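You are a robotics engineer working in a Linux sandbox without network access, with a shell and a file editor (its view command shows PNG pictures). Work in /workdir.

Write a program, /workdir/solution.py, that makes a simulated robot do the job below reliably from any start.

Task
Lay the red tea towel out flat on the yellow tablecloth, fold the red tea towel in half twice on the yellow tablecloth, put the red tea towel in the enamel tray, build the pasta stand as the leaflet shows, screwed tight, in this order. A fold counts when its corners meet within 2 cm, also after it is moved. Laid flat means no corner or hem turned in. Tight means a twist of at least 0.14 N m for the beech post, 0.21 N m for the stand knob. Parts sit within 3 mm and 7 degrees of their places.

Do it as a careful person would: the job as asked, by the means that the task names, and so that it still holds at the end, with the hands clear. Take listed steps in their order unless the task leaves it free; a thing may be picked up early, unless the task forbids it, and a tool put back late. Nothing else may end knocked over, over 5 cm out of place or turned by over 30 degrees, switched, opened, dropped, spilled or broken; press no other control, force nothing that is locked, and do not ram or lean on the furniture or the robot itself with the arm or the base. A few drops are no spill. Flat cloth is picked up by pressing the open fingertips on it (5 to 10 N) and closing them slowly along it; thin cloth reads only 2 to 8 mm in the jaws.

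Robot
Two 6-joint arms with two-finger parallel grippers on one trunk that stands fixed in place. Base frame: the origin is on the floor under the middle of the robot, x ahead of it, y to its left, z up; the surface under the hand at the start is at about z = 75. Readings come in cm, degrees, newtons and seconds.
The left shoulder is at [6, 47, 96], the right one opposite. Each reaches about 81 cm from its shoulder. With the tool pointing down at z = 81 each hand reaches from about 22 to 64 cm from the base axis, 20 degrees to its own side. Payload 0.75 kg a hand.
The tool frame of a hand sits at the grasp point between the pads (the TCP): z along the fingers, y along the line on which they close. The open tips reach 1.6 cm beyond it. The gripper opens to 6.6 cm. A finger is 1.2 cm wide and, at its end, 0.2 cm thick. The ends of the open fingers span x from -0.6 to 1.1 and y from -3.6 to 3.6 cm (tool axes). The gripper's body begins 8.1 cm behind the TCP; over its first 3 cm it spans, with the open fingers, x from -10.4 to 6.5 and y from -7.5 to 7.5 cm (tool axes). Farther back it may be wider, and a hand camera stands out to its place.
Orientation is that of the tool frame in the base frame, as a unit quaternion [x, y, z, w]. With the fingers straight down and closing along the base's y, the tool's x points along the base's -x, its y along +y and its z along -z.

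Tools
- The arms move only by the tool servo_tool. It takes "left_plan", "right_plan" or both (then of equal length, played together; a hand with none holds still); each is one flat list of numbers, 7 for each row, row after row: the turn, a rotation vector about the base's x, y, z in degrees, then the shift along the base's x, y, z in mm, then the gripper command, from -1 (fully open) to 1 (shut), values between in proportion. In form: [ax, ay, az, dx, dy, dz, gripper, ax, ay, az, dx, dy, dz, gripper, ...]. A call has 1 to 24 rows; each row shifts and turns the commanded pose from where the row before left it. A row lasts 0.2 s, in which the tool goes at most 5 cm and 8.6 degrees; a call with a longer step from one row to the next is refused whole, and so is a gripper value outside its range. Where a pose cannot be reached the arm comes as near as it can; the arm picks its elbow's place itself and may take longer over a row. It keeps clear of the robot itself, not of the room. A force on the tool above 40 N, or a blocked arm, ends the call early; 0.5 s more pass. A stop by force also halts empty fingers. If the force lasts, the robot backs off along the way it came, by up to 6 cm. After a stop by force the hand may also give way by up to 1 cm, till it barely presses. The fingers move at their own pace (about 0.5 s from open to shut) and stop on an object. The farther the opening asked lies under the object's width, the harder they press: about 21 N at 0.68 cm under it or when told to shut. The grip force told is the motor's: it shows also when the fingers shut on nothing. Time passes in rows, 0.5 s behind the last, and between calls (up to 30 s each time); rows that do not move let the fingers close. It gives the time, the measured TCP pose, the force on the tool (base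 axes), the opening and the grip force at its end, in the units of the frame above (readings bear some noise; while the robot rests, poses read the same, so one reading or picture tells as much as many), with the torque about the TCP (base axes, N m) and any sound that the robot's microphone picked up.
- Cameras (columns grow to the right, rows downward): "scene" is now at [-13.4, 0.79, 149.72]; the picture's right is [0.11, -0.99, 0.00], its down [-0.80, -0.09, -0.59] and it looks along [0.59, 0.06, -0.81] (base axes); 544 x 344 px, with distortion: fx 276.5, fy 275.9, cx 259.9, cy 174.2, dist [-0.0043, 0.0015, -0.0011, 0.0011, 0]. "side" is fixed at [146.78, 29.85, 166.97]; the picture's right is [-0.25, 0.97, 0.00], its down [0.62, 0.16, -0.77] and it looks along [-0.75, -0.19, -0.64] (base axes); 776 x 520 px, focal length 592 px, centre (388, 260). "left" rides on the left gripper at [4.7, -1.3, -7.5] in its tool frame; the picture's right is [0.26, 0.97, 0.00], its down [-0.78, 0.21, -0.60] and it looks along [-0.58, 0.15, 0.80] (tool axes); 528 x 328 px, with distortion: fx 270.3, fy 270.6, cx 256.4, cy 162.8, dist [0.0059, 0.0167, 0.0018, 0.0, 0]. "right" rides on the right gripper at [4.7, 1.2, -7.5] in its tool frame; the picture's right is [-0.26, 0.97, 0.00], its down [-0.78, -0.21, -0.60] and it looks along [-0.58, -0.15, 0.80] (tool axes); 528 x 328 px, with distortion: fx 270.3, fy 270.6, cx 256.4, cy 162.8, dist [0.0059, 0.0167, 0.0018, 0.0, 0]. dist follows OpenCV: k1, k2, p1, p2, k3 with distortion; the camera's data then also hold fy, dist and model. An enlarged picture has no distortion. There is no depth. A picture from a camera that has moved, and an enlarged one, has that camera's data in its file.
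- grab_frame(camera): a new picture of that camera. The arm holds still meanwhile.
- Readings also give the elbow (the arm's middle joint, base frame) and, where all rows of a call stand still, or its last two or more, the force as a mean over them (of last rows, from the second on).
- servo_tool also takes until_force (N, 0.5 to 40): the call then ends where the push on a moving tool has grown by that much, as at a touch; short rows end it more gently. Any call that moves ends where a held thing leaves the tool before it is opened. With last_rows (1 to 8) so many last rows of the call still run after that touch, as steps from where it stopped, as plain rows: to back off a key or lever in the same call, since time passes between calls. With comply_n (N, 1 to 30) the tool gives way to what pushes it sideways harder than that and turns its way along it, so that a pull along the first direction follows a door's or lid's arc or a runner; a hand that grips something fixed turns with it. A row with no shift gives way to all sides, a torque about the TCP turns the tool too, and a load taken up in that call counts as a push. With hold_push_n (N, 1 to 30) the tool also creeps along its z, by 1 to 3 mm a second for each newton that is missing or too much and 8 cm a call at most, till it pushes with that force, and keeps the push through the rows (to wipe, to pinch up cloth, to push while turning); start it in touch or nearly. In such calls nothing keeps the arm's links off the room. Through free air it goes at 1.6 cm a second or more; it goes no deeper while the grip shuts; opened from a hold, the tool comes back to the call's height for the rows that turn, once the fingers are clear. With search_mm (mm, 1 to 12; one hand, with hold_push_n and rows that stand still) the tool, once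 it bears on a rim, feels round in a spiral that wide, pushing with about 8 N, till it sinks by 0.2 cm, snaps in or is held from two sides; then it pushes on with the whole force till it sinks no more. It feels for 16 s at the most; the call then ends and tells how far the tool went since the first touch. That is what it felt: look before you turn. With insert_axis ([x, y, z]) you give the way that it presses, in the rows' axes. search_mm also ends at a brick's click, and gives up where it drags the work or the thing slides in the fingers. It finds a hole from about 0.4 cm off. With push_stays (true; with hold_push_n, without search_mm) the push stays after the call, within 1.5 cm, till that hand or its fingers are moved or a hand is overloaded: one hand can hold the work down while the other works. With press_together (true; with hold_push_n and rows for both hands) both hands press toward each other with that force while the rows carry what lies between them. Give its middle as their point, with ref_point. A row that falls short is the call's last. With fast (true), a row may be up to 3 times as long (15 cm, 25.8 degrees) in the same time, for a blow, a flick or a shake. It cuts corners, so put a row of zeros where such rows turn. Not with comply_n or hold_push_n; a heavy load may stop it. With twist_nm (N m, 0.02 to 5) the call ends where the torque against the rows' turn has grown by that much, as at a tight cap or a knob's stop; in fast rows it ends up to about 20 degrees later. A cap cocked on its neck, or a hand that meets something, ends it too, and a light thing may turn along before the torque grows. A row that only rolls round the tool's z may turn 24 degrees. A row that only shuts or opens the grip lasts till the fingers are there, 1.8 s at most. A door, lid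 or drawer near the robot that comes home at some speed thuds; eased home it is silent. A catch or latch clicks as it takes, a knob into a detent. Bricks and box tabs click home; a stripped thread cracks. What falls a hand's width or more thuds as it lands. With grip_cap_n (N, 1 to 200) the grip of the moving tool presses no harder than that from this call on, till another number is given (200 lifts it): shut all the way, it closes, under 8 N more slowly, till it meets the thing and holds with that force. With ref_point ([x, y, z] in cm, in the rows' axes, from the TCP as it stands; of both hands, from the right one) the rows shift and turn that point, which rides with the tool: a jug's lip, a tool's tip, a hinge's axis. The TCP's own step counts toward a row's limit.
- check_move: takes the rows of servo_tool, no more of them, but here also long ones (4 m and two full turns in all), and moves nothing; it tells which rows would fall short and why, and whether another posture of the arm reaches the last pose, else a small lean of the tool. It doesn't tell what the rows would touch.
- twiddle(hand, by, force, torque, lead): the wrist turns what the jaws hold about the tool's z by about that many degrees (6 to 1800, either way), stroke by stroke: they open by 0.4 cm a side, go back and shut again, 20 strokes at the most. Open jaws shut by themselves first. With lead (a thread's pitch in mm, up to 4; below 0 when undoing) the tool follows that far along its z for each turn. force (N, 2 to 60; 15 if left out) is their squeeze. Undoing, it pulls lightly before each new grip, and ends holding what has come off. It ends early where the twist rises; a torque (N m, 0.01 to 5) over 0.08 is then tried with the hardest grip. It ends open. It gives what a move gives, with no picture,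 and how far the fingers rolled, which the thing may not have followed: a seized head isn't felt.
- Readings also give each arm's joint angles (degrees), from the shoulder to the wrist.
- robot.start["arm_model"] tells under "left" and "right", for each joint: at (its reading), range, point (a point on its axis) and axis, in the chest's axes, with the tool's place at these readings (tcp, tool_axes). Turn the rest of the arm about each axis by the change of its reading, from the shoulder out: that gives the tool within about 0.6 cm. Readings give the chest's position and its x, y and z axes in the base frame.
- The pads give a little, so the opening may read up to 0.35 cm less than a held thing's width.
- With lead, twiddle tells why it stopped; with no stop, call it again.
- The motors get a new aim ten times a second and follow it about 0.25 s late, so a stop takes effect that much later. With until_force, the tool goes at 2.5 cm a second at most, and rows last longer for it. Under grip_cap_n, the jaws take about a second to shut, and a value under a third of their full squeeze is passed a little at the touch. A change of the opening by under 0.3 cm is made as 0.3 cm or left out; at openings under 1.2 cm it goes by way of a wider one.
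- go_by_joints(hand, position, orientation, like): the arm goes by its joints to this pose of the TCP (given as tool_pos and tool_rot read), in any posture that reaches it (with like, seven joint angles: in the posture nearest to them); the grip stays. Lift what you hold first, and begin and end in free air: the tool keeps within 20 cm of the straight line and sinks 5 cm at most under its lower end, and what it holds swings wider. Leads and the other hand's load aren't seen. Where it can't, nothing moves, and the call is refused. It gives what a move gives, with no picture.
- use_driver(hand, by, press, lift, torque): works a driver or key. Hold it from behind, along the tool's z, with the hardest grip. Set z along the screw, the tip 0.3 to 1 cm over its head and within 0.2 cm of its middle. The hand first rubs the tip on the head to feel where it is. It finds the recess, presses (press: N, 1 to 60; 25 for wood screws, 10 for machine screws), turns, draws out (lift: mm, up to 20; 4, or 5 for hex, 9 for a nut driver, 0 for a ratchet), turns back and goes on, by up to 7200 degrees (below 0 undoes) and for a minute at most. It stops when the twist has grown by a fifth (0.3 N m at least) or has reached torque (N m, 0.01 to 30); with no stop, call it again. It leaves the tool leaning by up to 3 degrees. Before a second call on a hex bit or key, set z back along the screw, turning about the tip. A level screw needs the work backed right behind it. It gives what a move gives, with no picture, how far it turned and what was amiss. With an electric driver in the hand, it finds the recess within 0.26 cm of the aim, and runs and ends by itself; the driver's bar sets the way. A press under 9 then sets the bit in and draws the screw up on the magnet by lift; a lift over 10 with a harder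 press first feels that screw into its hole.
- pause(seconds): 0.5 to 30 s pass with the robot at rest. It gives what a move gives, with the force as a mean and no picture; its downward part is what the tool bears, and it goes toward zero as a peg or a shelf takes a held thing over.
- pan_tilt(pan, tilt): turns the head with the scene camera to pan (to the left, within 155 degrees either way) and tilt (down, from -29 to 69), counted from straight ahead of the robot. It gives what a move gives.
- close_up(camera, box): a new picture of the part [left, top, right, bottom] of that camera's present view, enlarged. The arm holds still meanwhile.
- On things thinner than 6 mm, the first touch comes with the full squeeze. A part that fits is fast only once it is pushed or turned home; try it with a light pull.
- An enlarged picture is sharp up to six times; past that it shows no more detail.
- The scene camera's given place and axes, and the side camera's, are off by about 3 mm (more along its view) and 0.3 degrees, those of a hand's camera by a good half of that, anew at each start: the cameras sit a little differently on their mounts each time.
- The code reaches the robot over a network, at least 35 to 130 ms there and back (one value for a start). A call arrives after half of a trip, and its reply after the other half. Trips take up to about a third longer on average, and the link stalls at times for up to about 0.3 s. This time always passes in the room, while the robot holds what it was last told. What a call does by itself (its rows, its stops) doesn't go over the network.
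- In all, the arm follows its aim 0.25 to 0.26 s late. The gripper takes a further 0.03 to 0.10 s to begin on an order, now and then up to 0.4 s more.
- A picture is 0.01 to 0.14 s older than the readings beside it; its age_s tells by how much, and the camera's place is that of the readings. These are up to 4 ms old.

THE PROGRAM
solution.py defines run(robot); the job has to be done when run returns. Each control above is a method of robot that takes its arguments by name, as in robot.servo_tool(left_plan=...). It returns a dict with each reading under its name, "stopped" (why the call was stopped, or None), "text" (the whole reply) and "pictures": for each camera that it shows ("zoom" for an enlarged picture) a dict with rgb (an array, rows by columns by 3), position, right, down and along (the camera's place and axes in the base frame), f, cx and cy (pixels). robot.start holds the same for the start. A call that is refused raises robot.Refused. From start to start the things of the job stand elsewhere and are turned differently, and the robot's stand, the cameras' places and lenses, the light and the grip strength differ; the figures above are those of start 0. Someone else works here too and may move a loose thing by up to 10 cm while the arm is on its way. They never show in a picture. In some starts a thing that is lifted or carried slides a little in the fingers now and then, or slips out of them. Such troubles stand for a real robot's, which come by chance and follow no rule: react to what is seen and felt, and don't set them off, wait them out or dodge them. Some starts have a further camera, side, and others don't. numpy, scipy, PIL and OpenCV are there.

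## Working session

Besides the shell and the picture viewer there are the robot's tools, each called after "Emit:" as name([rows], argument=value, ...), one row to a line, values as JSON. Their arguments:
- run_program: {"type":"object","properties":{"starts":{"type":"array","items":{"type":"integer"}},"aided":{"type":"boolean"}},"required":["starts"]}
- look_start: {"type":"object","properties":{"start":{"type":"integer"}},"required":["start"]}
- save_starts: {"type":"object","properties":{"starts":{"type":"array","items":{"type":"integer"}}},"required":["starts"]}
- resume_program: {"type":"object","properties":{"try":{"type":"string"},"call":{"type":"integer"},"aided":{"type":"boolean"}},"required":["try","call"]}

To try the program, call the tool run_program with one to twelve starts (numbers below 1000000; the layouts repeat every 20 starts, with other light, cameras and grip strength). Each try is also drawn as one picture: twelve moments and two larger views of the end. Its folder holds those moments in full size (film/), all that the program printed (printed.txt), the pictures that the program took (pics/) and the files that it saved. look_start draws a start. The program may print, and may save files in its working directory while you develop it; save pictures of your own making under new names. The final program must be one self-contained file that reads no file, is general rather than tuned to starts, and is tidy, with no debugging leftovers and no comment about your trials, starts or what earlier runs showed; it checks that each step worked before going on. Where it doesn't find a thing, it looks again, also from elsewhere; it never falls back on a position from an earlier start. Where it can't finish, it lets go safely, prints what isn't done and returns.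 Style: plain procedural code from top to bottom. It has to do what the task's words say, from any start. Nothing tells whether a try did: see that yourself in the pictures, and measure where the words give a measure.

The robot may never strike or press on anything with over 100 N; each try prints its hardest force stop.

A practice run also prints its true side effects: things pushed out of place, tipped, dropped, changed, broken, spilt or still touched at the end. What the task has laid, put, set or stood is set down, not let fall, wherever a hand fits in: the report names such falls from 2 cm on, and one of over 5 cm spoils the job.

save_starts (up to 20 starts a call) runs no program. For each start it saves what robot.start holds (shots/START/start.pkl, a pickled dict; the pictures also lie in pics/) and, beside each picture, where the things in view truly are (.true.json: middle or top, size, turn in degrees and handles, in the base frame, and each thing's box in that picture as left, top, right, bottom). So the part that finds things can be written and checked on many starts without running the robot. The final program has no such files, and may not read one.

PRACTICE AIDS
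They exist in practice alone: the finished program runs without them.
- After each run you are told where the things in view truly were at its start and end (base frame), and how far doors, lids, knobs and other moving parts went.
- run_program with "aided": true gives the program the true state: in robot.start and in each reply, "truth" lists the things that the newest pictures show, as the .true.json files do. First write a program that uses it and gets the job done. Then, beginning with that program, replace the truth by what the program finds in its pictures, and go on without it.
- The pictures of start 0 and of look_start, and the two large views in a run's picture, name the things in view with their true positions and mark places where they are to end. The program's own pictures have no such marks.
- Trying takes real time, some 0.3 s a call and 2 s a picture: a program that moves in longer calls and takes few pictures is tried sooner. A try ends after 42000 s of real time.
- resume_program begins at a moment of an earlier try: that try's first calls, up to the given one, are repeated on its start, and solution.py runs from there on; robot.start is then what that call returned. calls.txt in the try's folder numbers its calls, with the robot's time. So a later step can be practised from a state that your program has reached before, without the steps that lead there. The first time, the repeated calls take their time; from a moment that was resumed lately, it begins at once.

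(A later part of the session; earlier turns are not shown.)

```bash
cd /workdir && wc -l src/*.py && python3 sm.py 153
```

```text
    92 src/_e.py
   162 src/cloth.py
   417 src/core.py
    58 src/dev.py
    34 src/e1.py
    30 src/e10.py
    36 src/e11.py
    31 src/e12.py
    25 src/e13.py
    21 src/e14.py
    37 src/e15.py
    42 src/e16.py
    22 src/e17.py
    49 src/e18.py
    43 src/e19.py
    28 src/e2.py
    27 src/e20.py
    26 src/e21.py
     5 src/e22.py
    14 src/e23.py
     7 src/e24.py
     9 src/e25.py
     5 src/e26.py
    17 src/e27.py
     8 src/e28.py
    11 src/e29.py
    33 src/e3.py
    15 src/e30.py
    16 src/e31.py
     6 src/e32.py
    20 src/e33.py
     8 src/e34.py
    15 src/e35.py
     4 src/e36.py
     7 src/e37.py
    71 src/e38.py
    12 src/e39.py
    40 src/e4.py
     5 src/e40.py
    11 src/e41.py
     8 src/e42.py
    15 src/e43.py
     4 src/e44.py
     7 src/e45.py
     8 src/e46.py
     6 src/e47.py
    18 src/e48.py
    24 src/e49.py
    71 src/e5.py
    26 src/e50.py
    23 src/e51.py
    34 src/e52.py
    19 src/e53.py
     8 src/e54.py
     8 src/e55.py
     9 src/e56.py
    18 src/e57.py
    15 src/e58.py
    56 src/e6.py
    24 src/e7.py
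    23 src/e8.py
    25 src/e9.py
    35 src/exp1.py
    26 src/exp2.py
    41 src/main.py
   222 src/parts.py
    13 src/s1.py
     5 src/s10.py
     8 src/s2.py
    27 src/s3.py
     8 src/s4.py
    16 src/s5.py
    14 src/s6.py
    44 src/s7.py
    11 src/s8.py
    10 src/s9.py
   642 src/stand.py
     5 src/t1.py
    15 src/t2.py
    29 src/t3.py
    26 src/t4.py
    27 src/t5.py
   777 src/towel.py
   355 src/vision.py
    65 src/x.py
  4389 total
180 FLAT#99 o0.63/0.71 s0.82,1.02 s0.43,0.96 s-1.17,-0.78 s-0.17,-0.11 FOLD1#177 (-0.0,0.1)W0.9 (-0.0,0.1)W0.9 (0.1,-0.2)W0.9 (0.1,-0.2)W0.7 EVEN1#221 o1.05/0.9 s0.93,0.38 s0.52,0.31 FOLD2#274 (0.8,0.0)W2.9 (0.8,0.0)W2.9 EVEN2#289 C3.3 H3.2 I2.1 IN#327 (1.3,-0.1)W2.1 (1.3,-0.2)W2.1 [372 a hand did not get hold of the towel] stop#373 [373 an arm was stopped on its way] [383 a hand did not get hold of the towel] [392 a hand did not get hold of the towel] stop#393 [393 an arm was stopped on its way] stop#431 [447 a hand did not get hold of the towel] [495 PASS failed a hand did not get hold of the towel] E5.5 stop#524 [551 the left arm does not reach [58.0, 20.0,] [551 the left arm does not reach [58.0, 20.0,] [551 the left arm does not reach [58.0, 20.0,] [551 FAILED the left arm does not reach [58.0, 20.0, 99.0]] stop#552
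181 FLAT#104 o0.64/0.64 s0.13,0.94 s-0.21,0.45 FOLD1#198 (0.0,0.2)W0.5 (-0.1,0.1)W0.5 (0.1,-0.0)W0.7 (0.1,-0.0)W0.8 EVEN1#233 o1.13/0.55 s0.37,0.64 s0.23,0.5 s0.16,0.45 FOLD2#293 (0.9,0.3)W2.4 (0.3,-0.0)W1.9 EVEN2#320 C1.5 H1.6 I1.8 IN#355 (0.5,-0.6)W1.9 (0.3,-0.4)W1.6 FLATB#489 o0.26/0.87 s0.35,-0.9 s0.68,0.01 FOLD1B#567 (-0.0,-0.5)W1.1 (-0.0,-0.4)W1.4 (-0.3,-0.7)W3.7 (-0.1,-0.1)W3.9 EVEN1B#612 o0.29/0.29 s0.62,-0.32 FOLD2B#664 (0.1,0.5)W6.0 (0.1,0.5)W6.0 EVEN2B#678 C6.4 H2.4 [718 the left arm does not reach [49.0, 67.0,] [726 the towel is not folded evenly] [731 PASS failed the towel is not folded evenly] E11.4 stop#754 stop#842 stop#852 [858 the hub is not where it was] stop#1062 stop#1071 [1106 a rod does not go into the hub] [1269 the stand does not turn] [1341 the stand does not turn] [1408 the stand does not turn] [1475 the stand does not turn] [1548 the stand does not turn] [1615 FAILED the stand does not turn]
182 FLAT#113 o0.24/0.62 s0.25,1.03 s-0.01,0.76 s-0.54,0.23 FOLD1#177 (-0.1,0.1)W1.0 (-0.1,0.1)W1.0 (0.1,-0.3)W0.9 (-0.0,-0.3)W0.9 EVEN1#221 o0.67/0.66 s1.52,0.47 s0.83,0.09 s0.56,0.07 FOLD2#275 (0.8,0.4)W1.7 (0.7,0.4)W1.7 EVEN2#289 C3.3 H3.3 I1.8 IN#323 (0.9,-0.4)W1.6 (0.9,-0.4)W1.6 stop#387 [387 the towel slipped from a hand] [399 a hand did not get hold of the towel] [408 a hand did not get hold of the towel] [417 a hand did not get hold of the towel] stop#474 A stop#508 [510 a hand did not get hold of the towel] [620 PASS failed the towel does not lie flat] [637 the left arm does not reach [66.0, 6.0, ] stop#638 [638 an arm was stopped on its way] stop#639 [639 FAILED an arm was stopped on its way] stop#640
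183 FLAT#100 o0.24/0.27 s0.33,0.82 s-0.14,0.2 FOLD1#170 (-0.1,-0.2)W0.4 (-0.1,-0.1)W0.4 (0.1,-0.3)W0.9 (0.1,-0.2)W0.7 EVEN1#205 o0.66/1.11 s0.46,0.54 s0.18,0.25 FOLD2#259 (1.5,0.4)W2.4 (0.2,-0.3)W1.5 EVEN2#283 C6.0 H5.7 I5.2 IN#319 (-0.2,-1.8)W5.0 (-0.2,-2.0)W5.6 [346 PASS failed the corners do not meet in the tray] [377 a hand did not get hold of the towel] A A A A A [642 PASS failed a hand did not get hold of the towel] [653 the tray did not come along] [671 the left arm does not reach [65.0, -2.0,] stop#672 [672 an arm was stopped on its way] stop#673 [673 FAILED an arm was stopped on its way] stop#674
184 A A A A [215 a hand did not get hold of the towel] A [296 PASS failed the towel does not lie flat] A stop#352 A [384 a hand did not get hold of the towel] A FLATB#464 o0.24/0.36 s0.61,0.88 s0.28,0.92 s-1.04,-0.22 s-1.55,-0.39 s-1.77,0.09 FOLD1B#530 (2.7,0.6)W4.5 (2.0,0.2)W3.9 (2.1,0.6)W4.7 (2.1,0.8)W4.7 (2.3,0.8)W4.8 NO (0.0,-0.2)W1.2 (-0.0,-0.2)W1.0 EVEN1B#628 o0.48/0.63 s-0.58,0.07 FOLD2B#677 (2.3,1.1)W4.8 (0.9,0.9)W6.0 NO EVEN2B#701 C6.1 H6.0 I5.5 INB#737 (0.0,-1.0)W5.5 (0.2,-0.3)W5.3 [764 PASS failed the corners do not meet in the tray] E5.3 stop#773 [773 the foot has slipped] stop#867 stop#877 stop#1051 stop#1059 stop#1103 [1180 a rod does not go into the hub] stop#1325
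185 A stop#109 FLAT#137 o0.44/0.42 s-0.87,-0.85 s0.06,0.62 s0.24,0.7 s-0.35,0.17 FOLD1#204 (-0.2,0.2)W0.8 (-0.2,0.2)W0.8 (-0.1,-0.3)W1.6 (-0.1,-0.3)W1.4 EVEN1#248 o0.76/1.07 s1.79,1.21 s0.7,0.22 s0.45,-0.1 FOLD2#304 (1.1,0.4)W2.8 (0.6,0.2)W2.3 EVEN2#330 C2.9 H2.8 I1.8 IN#365 (0.3,-1.4)W2.1 (0.3,-1.4)W2.2 [409 a hand did not get hold of the towel] stop#410 [410 an arm was stopped on its way] [456 a hand did not get hold of the towel] stop#495 A stop#525 stop#556 [571 a hand did not get hold of the towel] [620 no corner of the towel came free] [669 PASS failed late] [683 the foot is not where it was] [708 the post is not where it was] [739 the left arm does not reach [63.0, 19.0,] [739 the left arm does not reach [63.0, 19.0,] [739 FAILED the left arm does not reach [63.0, 19.0, 99.0]] stop#740
186 A FLAT#132 o0.6/0.24 s-0.55,-0.12 FOLD1#178 (0.1,0.1)W1.5 (0.0,0.1)W1.5 (0.1,-0.3)W1.5 (0.0,-0.7)W1.0 EVEN1#222 o0.91/0.36 s-1.12,1.61 s-0.43,1.29 s-0.64,1.13 s-0.74,0.76 FOLD2#281 (0.2,-0.5)W3.9 (0.4,-0.3)W3.9 EVEN2#296 C4.5 H3.4 I8.9 IN#331 [334 PASS failed the towel is not in the tray] stop#403 [403 an arm was stopped on its way] stop#411 [427 a hand did not get hold of the towel] stop#497 [497 an arm was stopped on its way] [508 a hand did not get hold of the towel] [516 a hand did not get hold of the towel] stop#578 stop#588 [588 the towel slipped from a hand] stop#598 [650 PASS failed late] [713 the left arm does not reach [56.0, 19.0,] [713 the left arm does not reach [56.0, 19.0,] [713 the left arm does not reach [56.0, 19.0,] [713 FAILED the left arm does not reach [56.0, 19.0, 99.0]] stop#714
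188 FLAT#104 o0.73/0.29 s0.29,0.6 s-0.11,0.47 FOLD1#165 (-0.0,-0.5)W0.9 (-0.0,-0.5)W0.9 (0.5,-0.1)W1.6 (0.6,-0.2)W1.7 EVEN1#210 o0.66/0.77 s0.92,0.15 s0.68,0.06 FOLD2#262 (0.9,0.4)W2.3 (0.7,0.4)W2.2 EVEN2#286 C2.5 H2.6 I2.5 IN#322 (0.9,-0.2)W2.5 (0.9,-0.0)W2.5 [435 a hand did not get hold of the towel] A A A FLATB#657 o0.68/0.57 s0.31,1.03 s0.18,0.99 s-0.11,0.39 FOLD1B#729 (0.2,0.1)W1.7 (0.2,0.1)W1.7 (-0.0,-0.4)W2.4 (0.1,-0.2)W2.3 EVEN1B#773 [785 PASS failed late] E2.5 [835 the left arm does not reach [62.0, 20.0,] [835 the left arm does not reach [62.0, 20.0,] [835 the left arm does not reach [62.0, 20.0,] [835 FAILED the left arm does not reach [62.0, 20.0, 99.0]] stop#836
189 A FLAT#161 o0.67/0.67 s0.91,0.93 s0.02,0.1 FOLD1#221 (-0.1,-0.2)W0.5 (-0.1,-0.1)W0.5 (0.1,0.0)W1.3 (0.1,0.0)W0.9 EVEN1#265 o1.04/0.7 s0.89,0.47 s0.8,0.5 s0.55,0.21 FOLD2#321 (1.4,0.7)W3.1 (0.2,0.1)W1.6 EVEN2#344 [393 the towel's corners do not stand out ove] C2.2 H2.5 I2.3 IN#415 (1.4,0.4)W2.3 (1.4,0.3)W2.3 [532 a hand did not get hold of the towel] stop#534 [534 an arm was stopped on its way] stop#541 [588 a hand did not get hold of the towel] stop#589 [589 an arm was stopped on its way] [600 a hand did not get hold of the towel] stop#601 [601 an arm was stopped on its way] stop#622 [624 PASS failed a hand did not get hold of the towel] stop#625 [625 an arm was stopped on its way] E11.1 stop#744 stop#754 stop#959 stop#978 stop#987 [1062 a rod does not go into the hub] [1268 a rod does not go into the hub]
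192 FLAT#102 o0.61/0.7 s0.13,0.4 FOLD1#159 (-0.1,-0.4)W0.2 (-0.1,-0.4)W0.2 (0.0,-0.5)W0.9 (0.0,-0.3)W0.7 EVEN1#194 o0.48/0.45 s0.6,0.5 s0.7,0.49 s-0.07,-0.74 s0.28,-0.27 FOLD2#253 (1.1,-1.3)W8.8 (0.8,-1.3)W9.0 EVEN2#276 C7.9 H3.5 I1.7 IN#311 [314 PASS failed the towel is not in the tray] FLATB#426 o0.22/0.51 s-0.48,-1.22 s0.27,-1.37 s0.33,-1.37 s0.3,-1.41 s0.54,-1.43 FOLD1B#504 [515 the towel does not lie evenly] [516 the towel does not lie evenly] [517 PASS failed the towel does not lie evenly] E8.4 stop#539 stop#630 stop#639 [705 the left arm does not reach [52.0, 20.0,] [705 the left arm does not reach [52.0, 20.0,] [705 the left arm does not reach [52.0, 20.0,] [705 FAILED the left arm does not reach [52.0, 20.0, 104.0]]
193 [58 the tray did not come along] stop#83 FLAT#116 o0.4/0.24 s0.37,0.62 s0.21,0.75 s-0.07,0.17 FOLD1#191 (-0.0,0.2)W1.0 (-0.0,0.2)W1.0 (-0.1,-0.3)W0.9 (-0.0,-0.2)W0.9 EVEN1#226 o0.72/0.8 s1.29,0.51 s0.61,0.28 FOLD2#279 (1.3,0.4)W2.3 (0.2,-0.1)W1.6 EVEN2#304 C2.6 H2.5 I1.4 IN#340 (0.9,-0.3)W1.5 (0.7,-0.5)W1.9 [377 the tray did not come along] stop#459 A [506 a hand did not get hold of the towel] A [647 a hand did not get hold of the towel] [701 a hand did not get hold of the towel] [705 the towel has been moved] [735 PASS failed late] E10.3 [749 the foot is not where it was] stop#863 stop#872 [878 the hub is not where it was] [987 the hub does not go on] [1077 the hub does not go on] [1177 FAILED the hub does not go on] stop#1178
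197 FLAT#118 o0.69/0.73 s0.01,1.13 s-0.4,0.77 s-0.15,-0.4 FOLD1#170 (-0.3,0.1)W1.2 (-0.3,-0.0)W1.2 (-0.2,-0.4)W0.8 (-0.0,-0.1)W0.8 EVEN1#214 o0.85/1.12 s1.89,1.19 s0.99,0.41 s0.,0. FOLD2#269 (1.9,0.4)W3.1 (1.1,-0.1)W2.3 (0.7,-0.2)W1.9 EVEN2#312 C1.6 H1.4 I1.9 IN#349 (1.6,-0.1)W2.0 (1.6,-0.0)W1.8 stop#428 [428 the towel slipped from a hand] stop#482 [518 no corner of the towel came free] stop#527 A stop#613 FLATB#638 o0.64/0.21 s-1.91,-0.27 s-1.78,0.29 s-1.12,0.94 s-0.78,1.09 s-1.47,0.8 FOLD1B#704 (-0.6,-0.1)W1.9 (2.4,-0.0)W2.0 (2.3,0.7)W3.5 (2.3,0.7)W3.6 (2.5,0.8)W3.6 NO (-0.3,-0.7)W2.9 (-0.2,-0.7)W2.7 EVEN1B#802 [805 PASS failed late] E7.0 [819 the foot is not where it was] [841 the post is not where it was] [873 the left arm does not reach [64.0, 13.0,] [873 the left arm does not reach [64.0, 13.0,] [873 FAILED the left arm does not reach [64.0, 13.0, 99.0]] stop#874
```

```bash
cd /workdir && cat src/main.py src/dev.py src/x.py src/t5.py build.py mk.sh sm.py
```

```text
# ---------------------------------------------------------------- the job

def get_ready():
    """Finds the stand's parts, and learns from looking at them where each arm truly is."""
    mount_cameras(S["robot"].start)
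    survey()
    for hand in HANDS:
        calibrate(hand, VIEWS[hand])
        log(hand, S['errors'][hand])
        park(hand)
    checkpoint('cal')


def give_up():
    """Sets down what the hands hold, and takes them clear."""
    for hand in HANDS:
        try:
            if S["grip"][hand] < S["opening"][hand] - 0.08 and tips(hand)[2] > TABLE + 2 and S["held"].get(hand, [""])[0] != "stand":
                shift(hand, (TABLE + 2 - tips(hand)[2]) * UP, until_force=12)
            let_go(hand, width=OPEN)
            park(hand, height=min(pose(hand)[0][2] + 6, TABLE + 40))
        except Failed as problem:
            print(f"The {hand} hand stays where it is: {problem}.")


def run(robot):
    setup(robot)
    steps = {get_ready: "finding the things", tidy_towel: "laying the towel flat, folding it twice and putting it in the tray", build_stand: "building the pasta stand"}
    for step, what in list(steps.items()):
        try:
            step()
            del steps[step]
        except Failed as problem:
            log('FAILED', problem); checkpoint('failed')
            print(f"Gave up {what}, because {problem}.")
            give_up()
        if get_ready in steps:
            break
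    print(f"Not done: {'; '.join(steps.values())}." if steps else "The folded towel is in the tray and the pasta stand is built.")


import pickle, base64, zlib, traceback, time
np.set_printoptions(precision=2, suppress=True, linewidth=200)
T0 = time.time()
def log(*a):
    with open('log.txt', 'a') as f:
        print(f"[{S.get('reply', {}).get('time_s', 0):.0f}#{S.get('calls', 0)} {time.time()-T0:.0f}]", *[round(x, 2) if isinstance(x, float) else x for x in a], file=f)
def lean_copy(x):
    if isinstance(x, dict):
        return {k: lean_copy(v) for k, v in x.items() if k not in ('robot', 'pictures', 'truth') and not isinstance(k, tuple) and not (k == 'rgb' and 'eye' in x)}
    if isinstance(x, list): return [lean_copy(v) for v in x]
    return x
def checkpoint(name):
    pickle.dump(lean_copy(S), open(f'cp_{name}.pkl', 'wb')); log('checkpoint', name)
def dump(name, x):
    pickle.dump(x, open(name + '.pkl', 'wb'))
LIMIT = 900
_call = call
def call(name, **args):
    if time.time() - T0 > LIMIT: checkpoint('limit'); raise RuntimeError('time limit')
    r = _call(name, **args)
    S['calls'] = S.get('calls', 0) + 1
    if 'truth' in r: S['truth'] = r['truth']
    if r.get('stopped'): log('  stopped:', name, str(r['stopped'])[:150])
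    return r
def truth(name=None):
    t = S['truth']; t = t['things'] if isinstance(t, dict) else t
    return t if name is None else next((o for o in t if name in o['name']), None)
def resume(robot):
    if not STATE: return False
    S.clear(); S.update(pickle.loads(zlib.decompress(base64.b64decode(STATE)))); S['robot'] = robot
    S.setdefault('held', {}); S.setdefault('built', []); S.setdefault('filled', []); S.setdefault('strays', set()); S.setdefault('aim', {h: forward(h, S['q'][h] + S['slack'][h])[1] for h in HANDS})
    return True
def keep(name, pic):
    dump(f"pic_{S['calls']:04d}_{name}", {k: v for k, v in pic.items() if not isinstance(k, tuple)})
    return pic
_look = look
def look(camera, *a, **k):
    return keep(camera, _look(camera, *a, **k))
_follow = follow
def follow(ways, *a, **k):
    before = {h: (S['q'][h].copy(), S['slack'][h].copy()) for h in ways}
    r = _follow(ways, *a, **k)
    with open('moves.pkl', 'ab') as f:
        pickle.dump((S['calls'], before, {h: np.array(w) for h, w in ways.items()}, {h: (S['q'][h], S['slack'][h], S['force'][h], r[h + '_moment']) for h in ways}, k), f)
    return r
def text2(r):
    for l in r['text'].split('\n'):
        if any(k in l.lower() for k in ('sound', 'click', 'crack', 'thud', 'heard')): log('   |', l[:200])
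def begin(robot, hands=HANDS):
    if resume(robot): return
    setup(robot); mount_cameras(robot.start); survey()
    log({k: v[0] for k, v in S['parts'].items()})
    for hand in hands:
        r = calibrate(hand, VIEWS[hand]); log(hand, len(r) // 6, S['errors'][hand], float(np.sqrt((r ** 2).mean())))
        park(hand)
    checkpoint('cal')
OFF = vec(0.4, 0.25, 0)
def tc():
    t = truth('tea towel'); c = np.array(t['own_corners'])[[1, 2, 3, 0]] + OFF
    return c
def tw(name, seen=None, side=False):
    if side: sv(name)
    try:
        t = truth('tea towel'); c = tc()
        log(name, *[' '.join(f'{v:.1f}' for v in p) + ' |' for p in c], 'open', t['lies_open'], 'top', t['top_z'], '' if seen is None else 'seen ' + ' '.join('-' if p is None else '(%.1f %.1f)' % tuple((p[0] if isinstance(p, tuple) else p)[:2]) for p in seen))
    except Exception as e: log(name, 'no truth', seen)
def errs(name, pairs=((0, 1), (3, 2), (0, 3), (1, 2), (0, 2), (1, 3))):
    t = tc(); log('   ERR', name, *[f"{a}{b}:{np.linalg.norm(t[a] - t[b]):.1f}({(t[a] - t[b])[0]:.1f},{(t[a] - t[b])[1]:.1f})" for a, b in pairs])
def sv(name):
    if not S.get('noside'):
        try: dump(f"pic_{S['calls']+1:04d}_{name}_s", call('close_up', camera='side', box=[330, 130, 690, 371])['pictures']['zoom']['rgb'])
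        except Exception as e: log(e)
def hs(name=''):
    log('   ', name, *[f"{h} {tips(h).round(1)} t{np.degrees(pose(h)[1][2, 1]):.2f} o{S['opening'][h]} F{S['force'][h].round(1)}" for h in S.get('hs', HANDS)])
def fresh(robot):
    old = pickle.loads(zlib.decompress(base64.b64decode(STATE)))
    setup(robot); mount_cameras(robot.start)
    for k in ('errors', 'mount', 'parts'): S[k] = old[k]
    follow(lines({'left': [(shoulder('left') + vec(27, 12, 3), tool(20))], 'right': [(shoulder('right') + vec(22, 33, 3), tool(50))]}, 4.5)); point_head(8, 50)
def again(robot, calls):
    # resume at any call: calibration from the stored state, readings from robot.start
    resume(robot); note(robot.start); S['calls'] = calls
    for h in HANDS:
        S['slack'][h] = np.zeros(6); S['grip'][h] = 0 if S['opening'][h] < 1.5 else S['opening'][h]
def tp(name):
    if name == 'rod':
        h = truth('hub'); rods = [o for o in S['truth'] if 'rod' in o['name'] and o['centre'][2] > 80]
        return h and log('   rods', *[f"{bearing(vec(*o['centre']) - h['centre']):.0f}:{ROD + FACE - apart(o['centre'], h['centre']):.2f}/{o['tilt']}" for o in rods])
    for o in S['truth']:
        if name in o['name']: log('   true', o['name'], np.array(o['centre']) + OFF, {k: v for k, v in o.items() if k not in ('name', 'centre', 'size', 'box')})
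def sz(name, p, r=15):
    try:
        c = prepared(call('grab_frame', camera='side')['pictures']['side']) if 'side' not in S['lens'] else S['lens']['side']
        S['lens']['side'] = c; u = project(c, p); w = max(r * c['f'] / norm(p - c['eye']), 44)
        dump(f"pic_{S['calls']+1:04d}_{name}_s", call('close_up', camera='side', box=[int(u[0] - 1.49 * w), int(u[1] - w), int(u[0] + 1.49 * w), int(u[1] + w)])['pictures']['zoom']['rgb'])
    except Exception as e: log(e)
def text(r): log('   |', ' '.join(l for l in r['text'].split('\n') if not any(k in l for k in ('_tool_', 'elbow', 'joint', 'chest', 'head pan', 'time_s', 'right_')))[:600])
def errs(name):
    t = tc(); d = {(a, b): t[a] - t[b] for a, b in ((0, 1), (3, 2), (0, 3), (1, 2), (0, 2), (1, 3))}
    d = {k: v for k, v in d.items() if norm(v) < 12}; w = max([norm(v) for v in d.values()] + [0]); name += " W%.1f" % w; d = {k: v for k, v in d.items() if len(d) < 6 or k[0] == 0}
    if d: log('   ERR', name, *[f"{a}{b}:{norm(v):.1f}({v[0]:.1f},{v[1]:.1f},{v[2]:.1f})" for (a, b), v in d.items()])
def film(*names):
    global tw
    tw0 = tw
    def tw(name, *a):
        tw0(name, *a)
        if name in names: look('scene', box_corners((18, 42), (11, 47), (TABLE - 3, TABLE + 3)))
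import os
try: START = int(os.getcwd().split('start')[-1])
except ValueError: START = 0
def peek(on):
    if on: look('left')
def views(corner, yaw):
    # the corner stack from two sides
    for a in (-50, -110):
        R = tool(yaw + a); p = at_height(corner, TABLE + 6.5) + 0.0 * heading(yaw + a)
        travel({'left': fingertips('left', p, 5, yaw + a, 0)}, TABLE + 7, opening=OPEN); look('left'); tw('before')
_run = run
def run(robot):
    try: _run(robot)
    except Exception as e: log('CRASH', traceback.format_exc() if 'time limit' not in str(e) else e); print('CRASH', str(e)[:80])
LIMIT = 4900
K = START % 20
_attempt = attempt
def attempt(step, *a, tries=3):
    if step is fold_and_stow:
        for k in range(2):
            try: step(); log('PASS ok')
            except (Failed, TimeoutError) as e: log('PASS failed', e)
            errs('PASS')
        return
    return _attempt(step, *a, tries=7 if step is lay_flat else tries)
_checkpoint = checkpoint
def checkpoint(name): _checkpoint(name + 'b' * (S.get('leeway', 0) > 0.05))
_see_layers = see_layers
def see_layers(corner, inward, beside, fold):
    c, short, over = r = _see_layers(corner, inward, beside, fold)
    t = tc(); t = t[np.sort(np.argsort(np.linalg.norm(t - c, axis=1))[:2 * fold])]
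    if S['leeway'] > 0.05 or fold == 1: t = t[np.argsort(t[:, 2])]
    log('OVERLAP %d short %4.1f over %4.1f' % (fold, short, over), 'in', ((t - c) @ inward).round(1), 'side', ((t - c) @ beside).round(1), 'z', (t - c)[:, 2].round(1), 'W%.1f' % max(norm(a - b) for a in t for b in t))
    return r
_even_up = even_up
def even_up(*a):
    log('EVEN', a, _even_up(*a)); return True
_approach = approach
def approach(*a):
    if time.time() - T0 > 3200: raise TimeoutError('late')
    _approach(*a)
import sys,zlib,base64,pickle
# build.py exp [checkpoint.pkl]
parts=['core','vision','parts','cloth','towel','stand','main']
import os
s=''.join(open(f'src/{p}.py').read() for p in parts if os.path.exists(f'src/{p}.py'))
import ast,collections
names=[n for b in ast.parse(s).body for n in ([b.name] if hasattr(b,'name') else [x.id for t in b.targets for x in ast.walk(t) if isinstance(x,ast.Name)] if isinstance(b,ast.Assign) else [])]
dup=[n for n,c in collections.Counter(names).items() if c>1]; assert not dup,dup
if len(sys.argv)>1:
    st=''
    if len(sys.argv)>2:
        raw=open(sys.argv[2],'rb').read();st=base64.b64encode(zlib.compress(raw)).decode();print('call',pickle.loads(raw)['calls'])
    s+=open('src/dev.py').read()+f'STATE={st!r}\n'+open(f'src/{sys.argv[1]}.py').read()
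open('solution.py','w').write(s);compile(s,'solution.py','exec')
#!/bin/sh
# mk.sh EXP [cp]: x.py + exp
cat src/x.py src/$1.py > src/_e.py && python3 build.py _e ${2:-runs/011_start0/cp_cal.pkl}
import sys,glob,re,os
for d in sorted(glob.glob(f'runs/{sys.argv[1]}_*')):
    if not os.path.exists(d+'/log.txt'): continue
    out=[]
    for l in open(d+'/log.txt'):
        m=re.match(r'\[\d+#(\d+) \d+\]\s*(.*)',l)
        if not m: continue
        c,t=m.groups()
        if t.startswith('VARIANT'): out.append(t[8:]+' |')
        elif t.startswith('checkpoint') and t.split()[1].rstrip('bcdef') in ('flat','fold1','fold2','in','even1','even2'): out.append(f'{t.split()[1].upper()}#{c}')
        elif t.startswith('SWING'): out.append('s'+re.sub(r'\s+',',',re.search(r'excess \[\s*([^]]*?)\s*\]',t)[1]))
        elif t.startswith('shut'): out.append('o'+'/'.join(re.findall(r' o([\d.]+)',t)))
        elif t.startswith('OVERLAP'): w=t.split(); out.append(f'({w[3]},{w[5]}){w[-1]}')
        elif re.match('ERR (CLAMPED|HANGS|IN|END)',t): w=t.split(); out.append(w[1][0]+w[2][1:])
        elif t.startswith('EVEN') and 'False' in t: out.append('NO')
        elif t.startswith('AGAIN'): out.append('A' if 'lie flat' in t else f'[{c} {t[6:46]}]')
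        elif t.startswith(('PASS failed','FAILED','CRASH')): out.append(f'[{c} {t[:70]}]')
        elif t.startswith('stopped'): out.append(f'stop#{c}')
    print(d.split('start')[1],*out)
```

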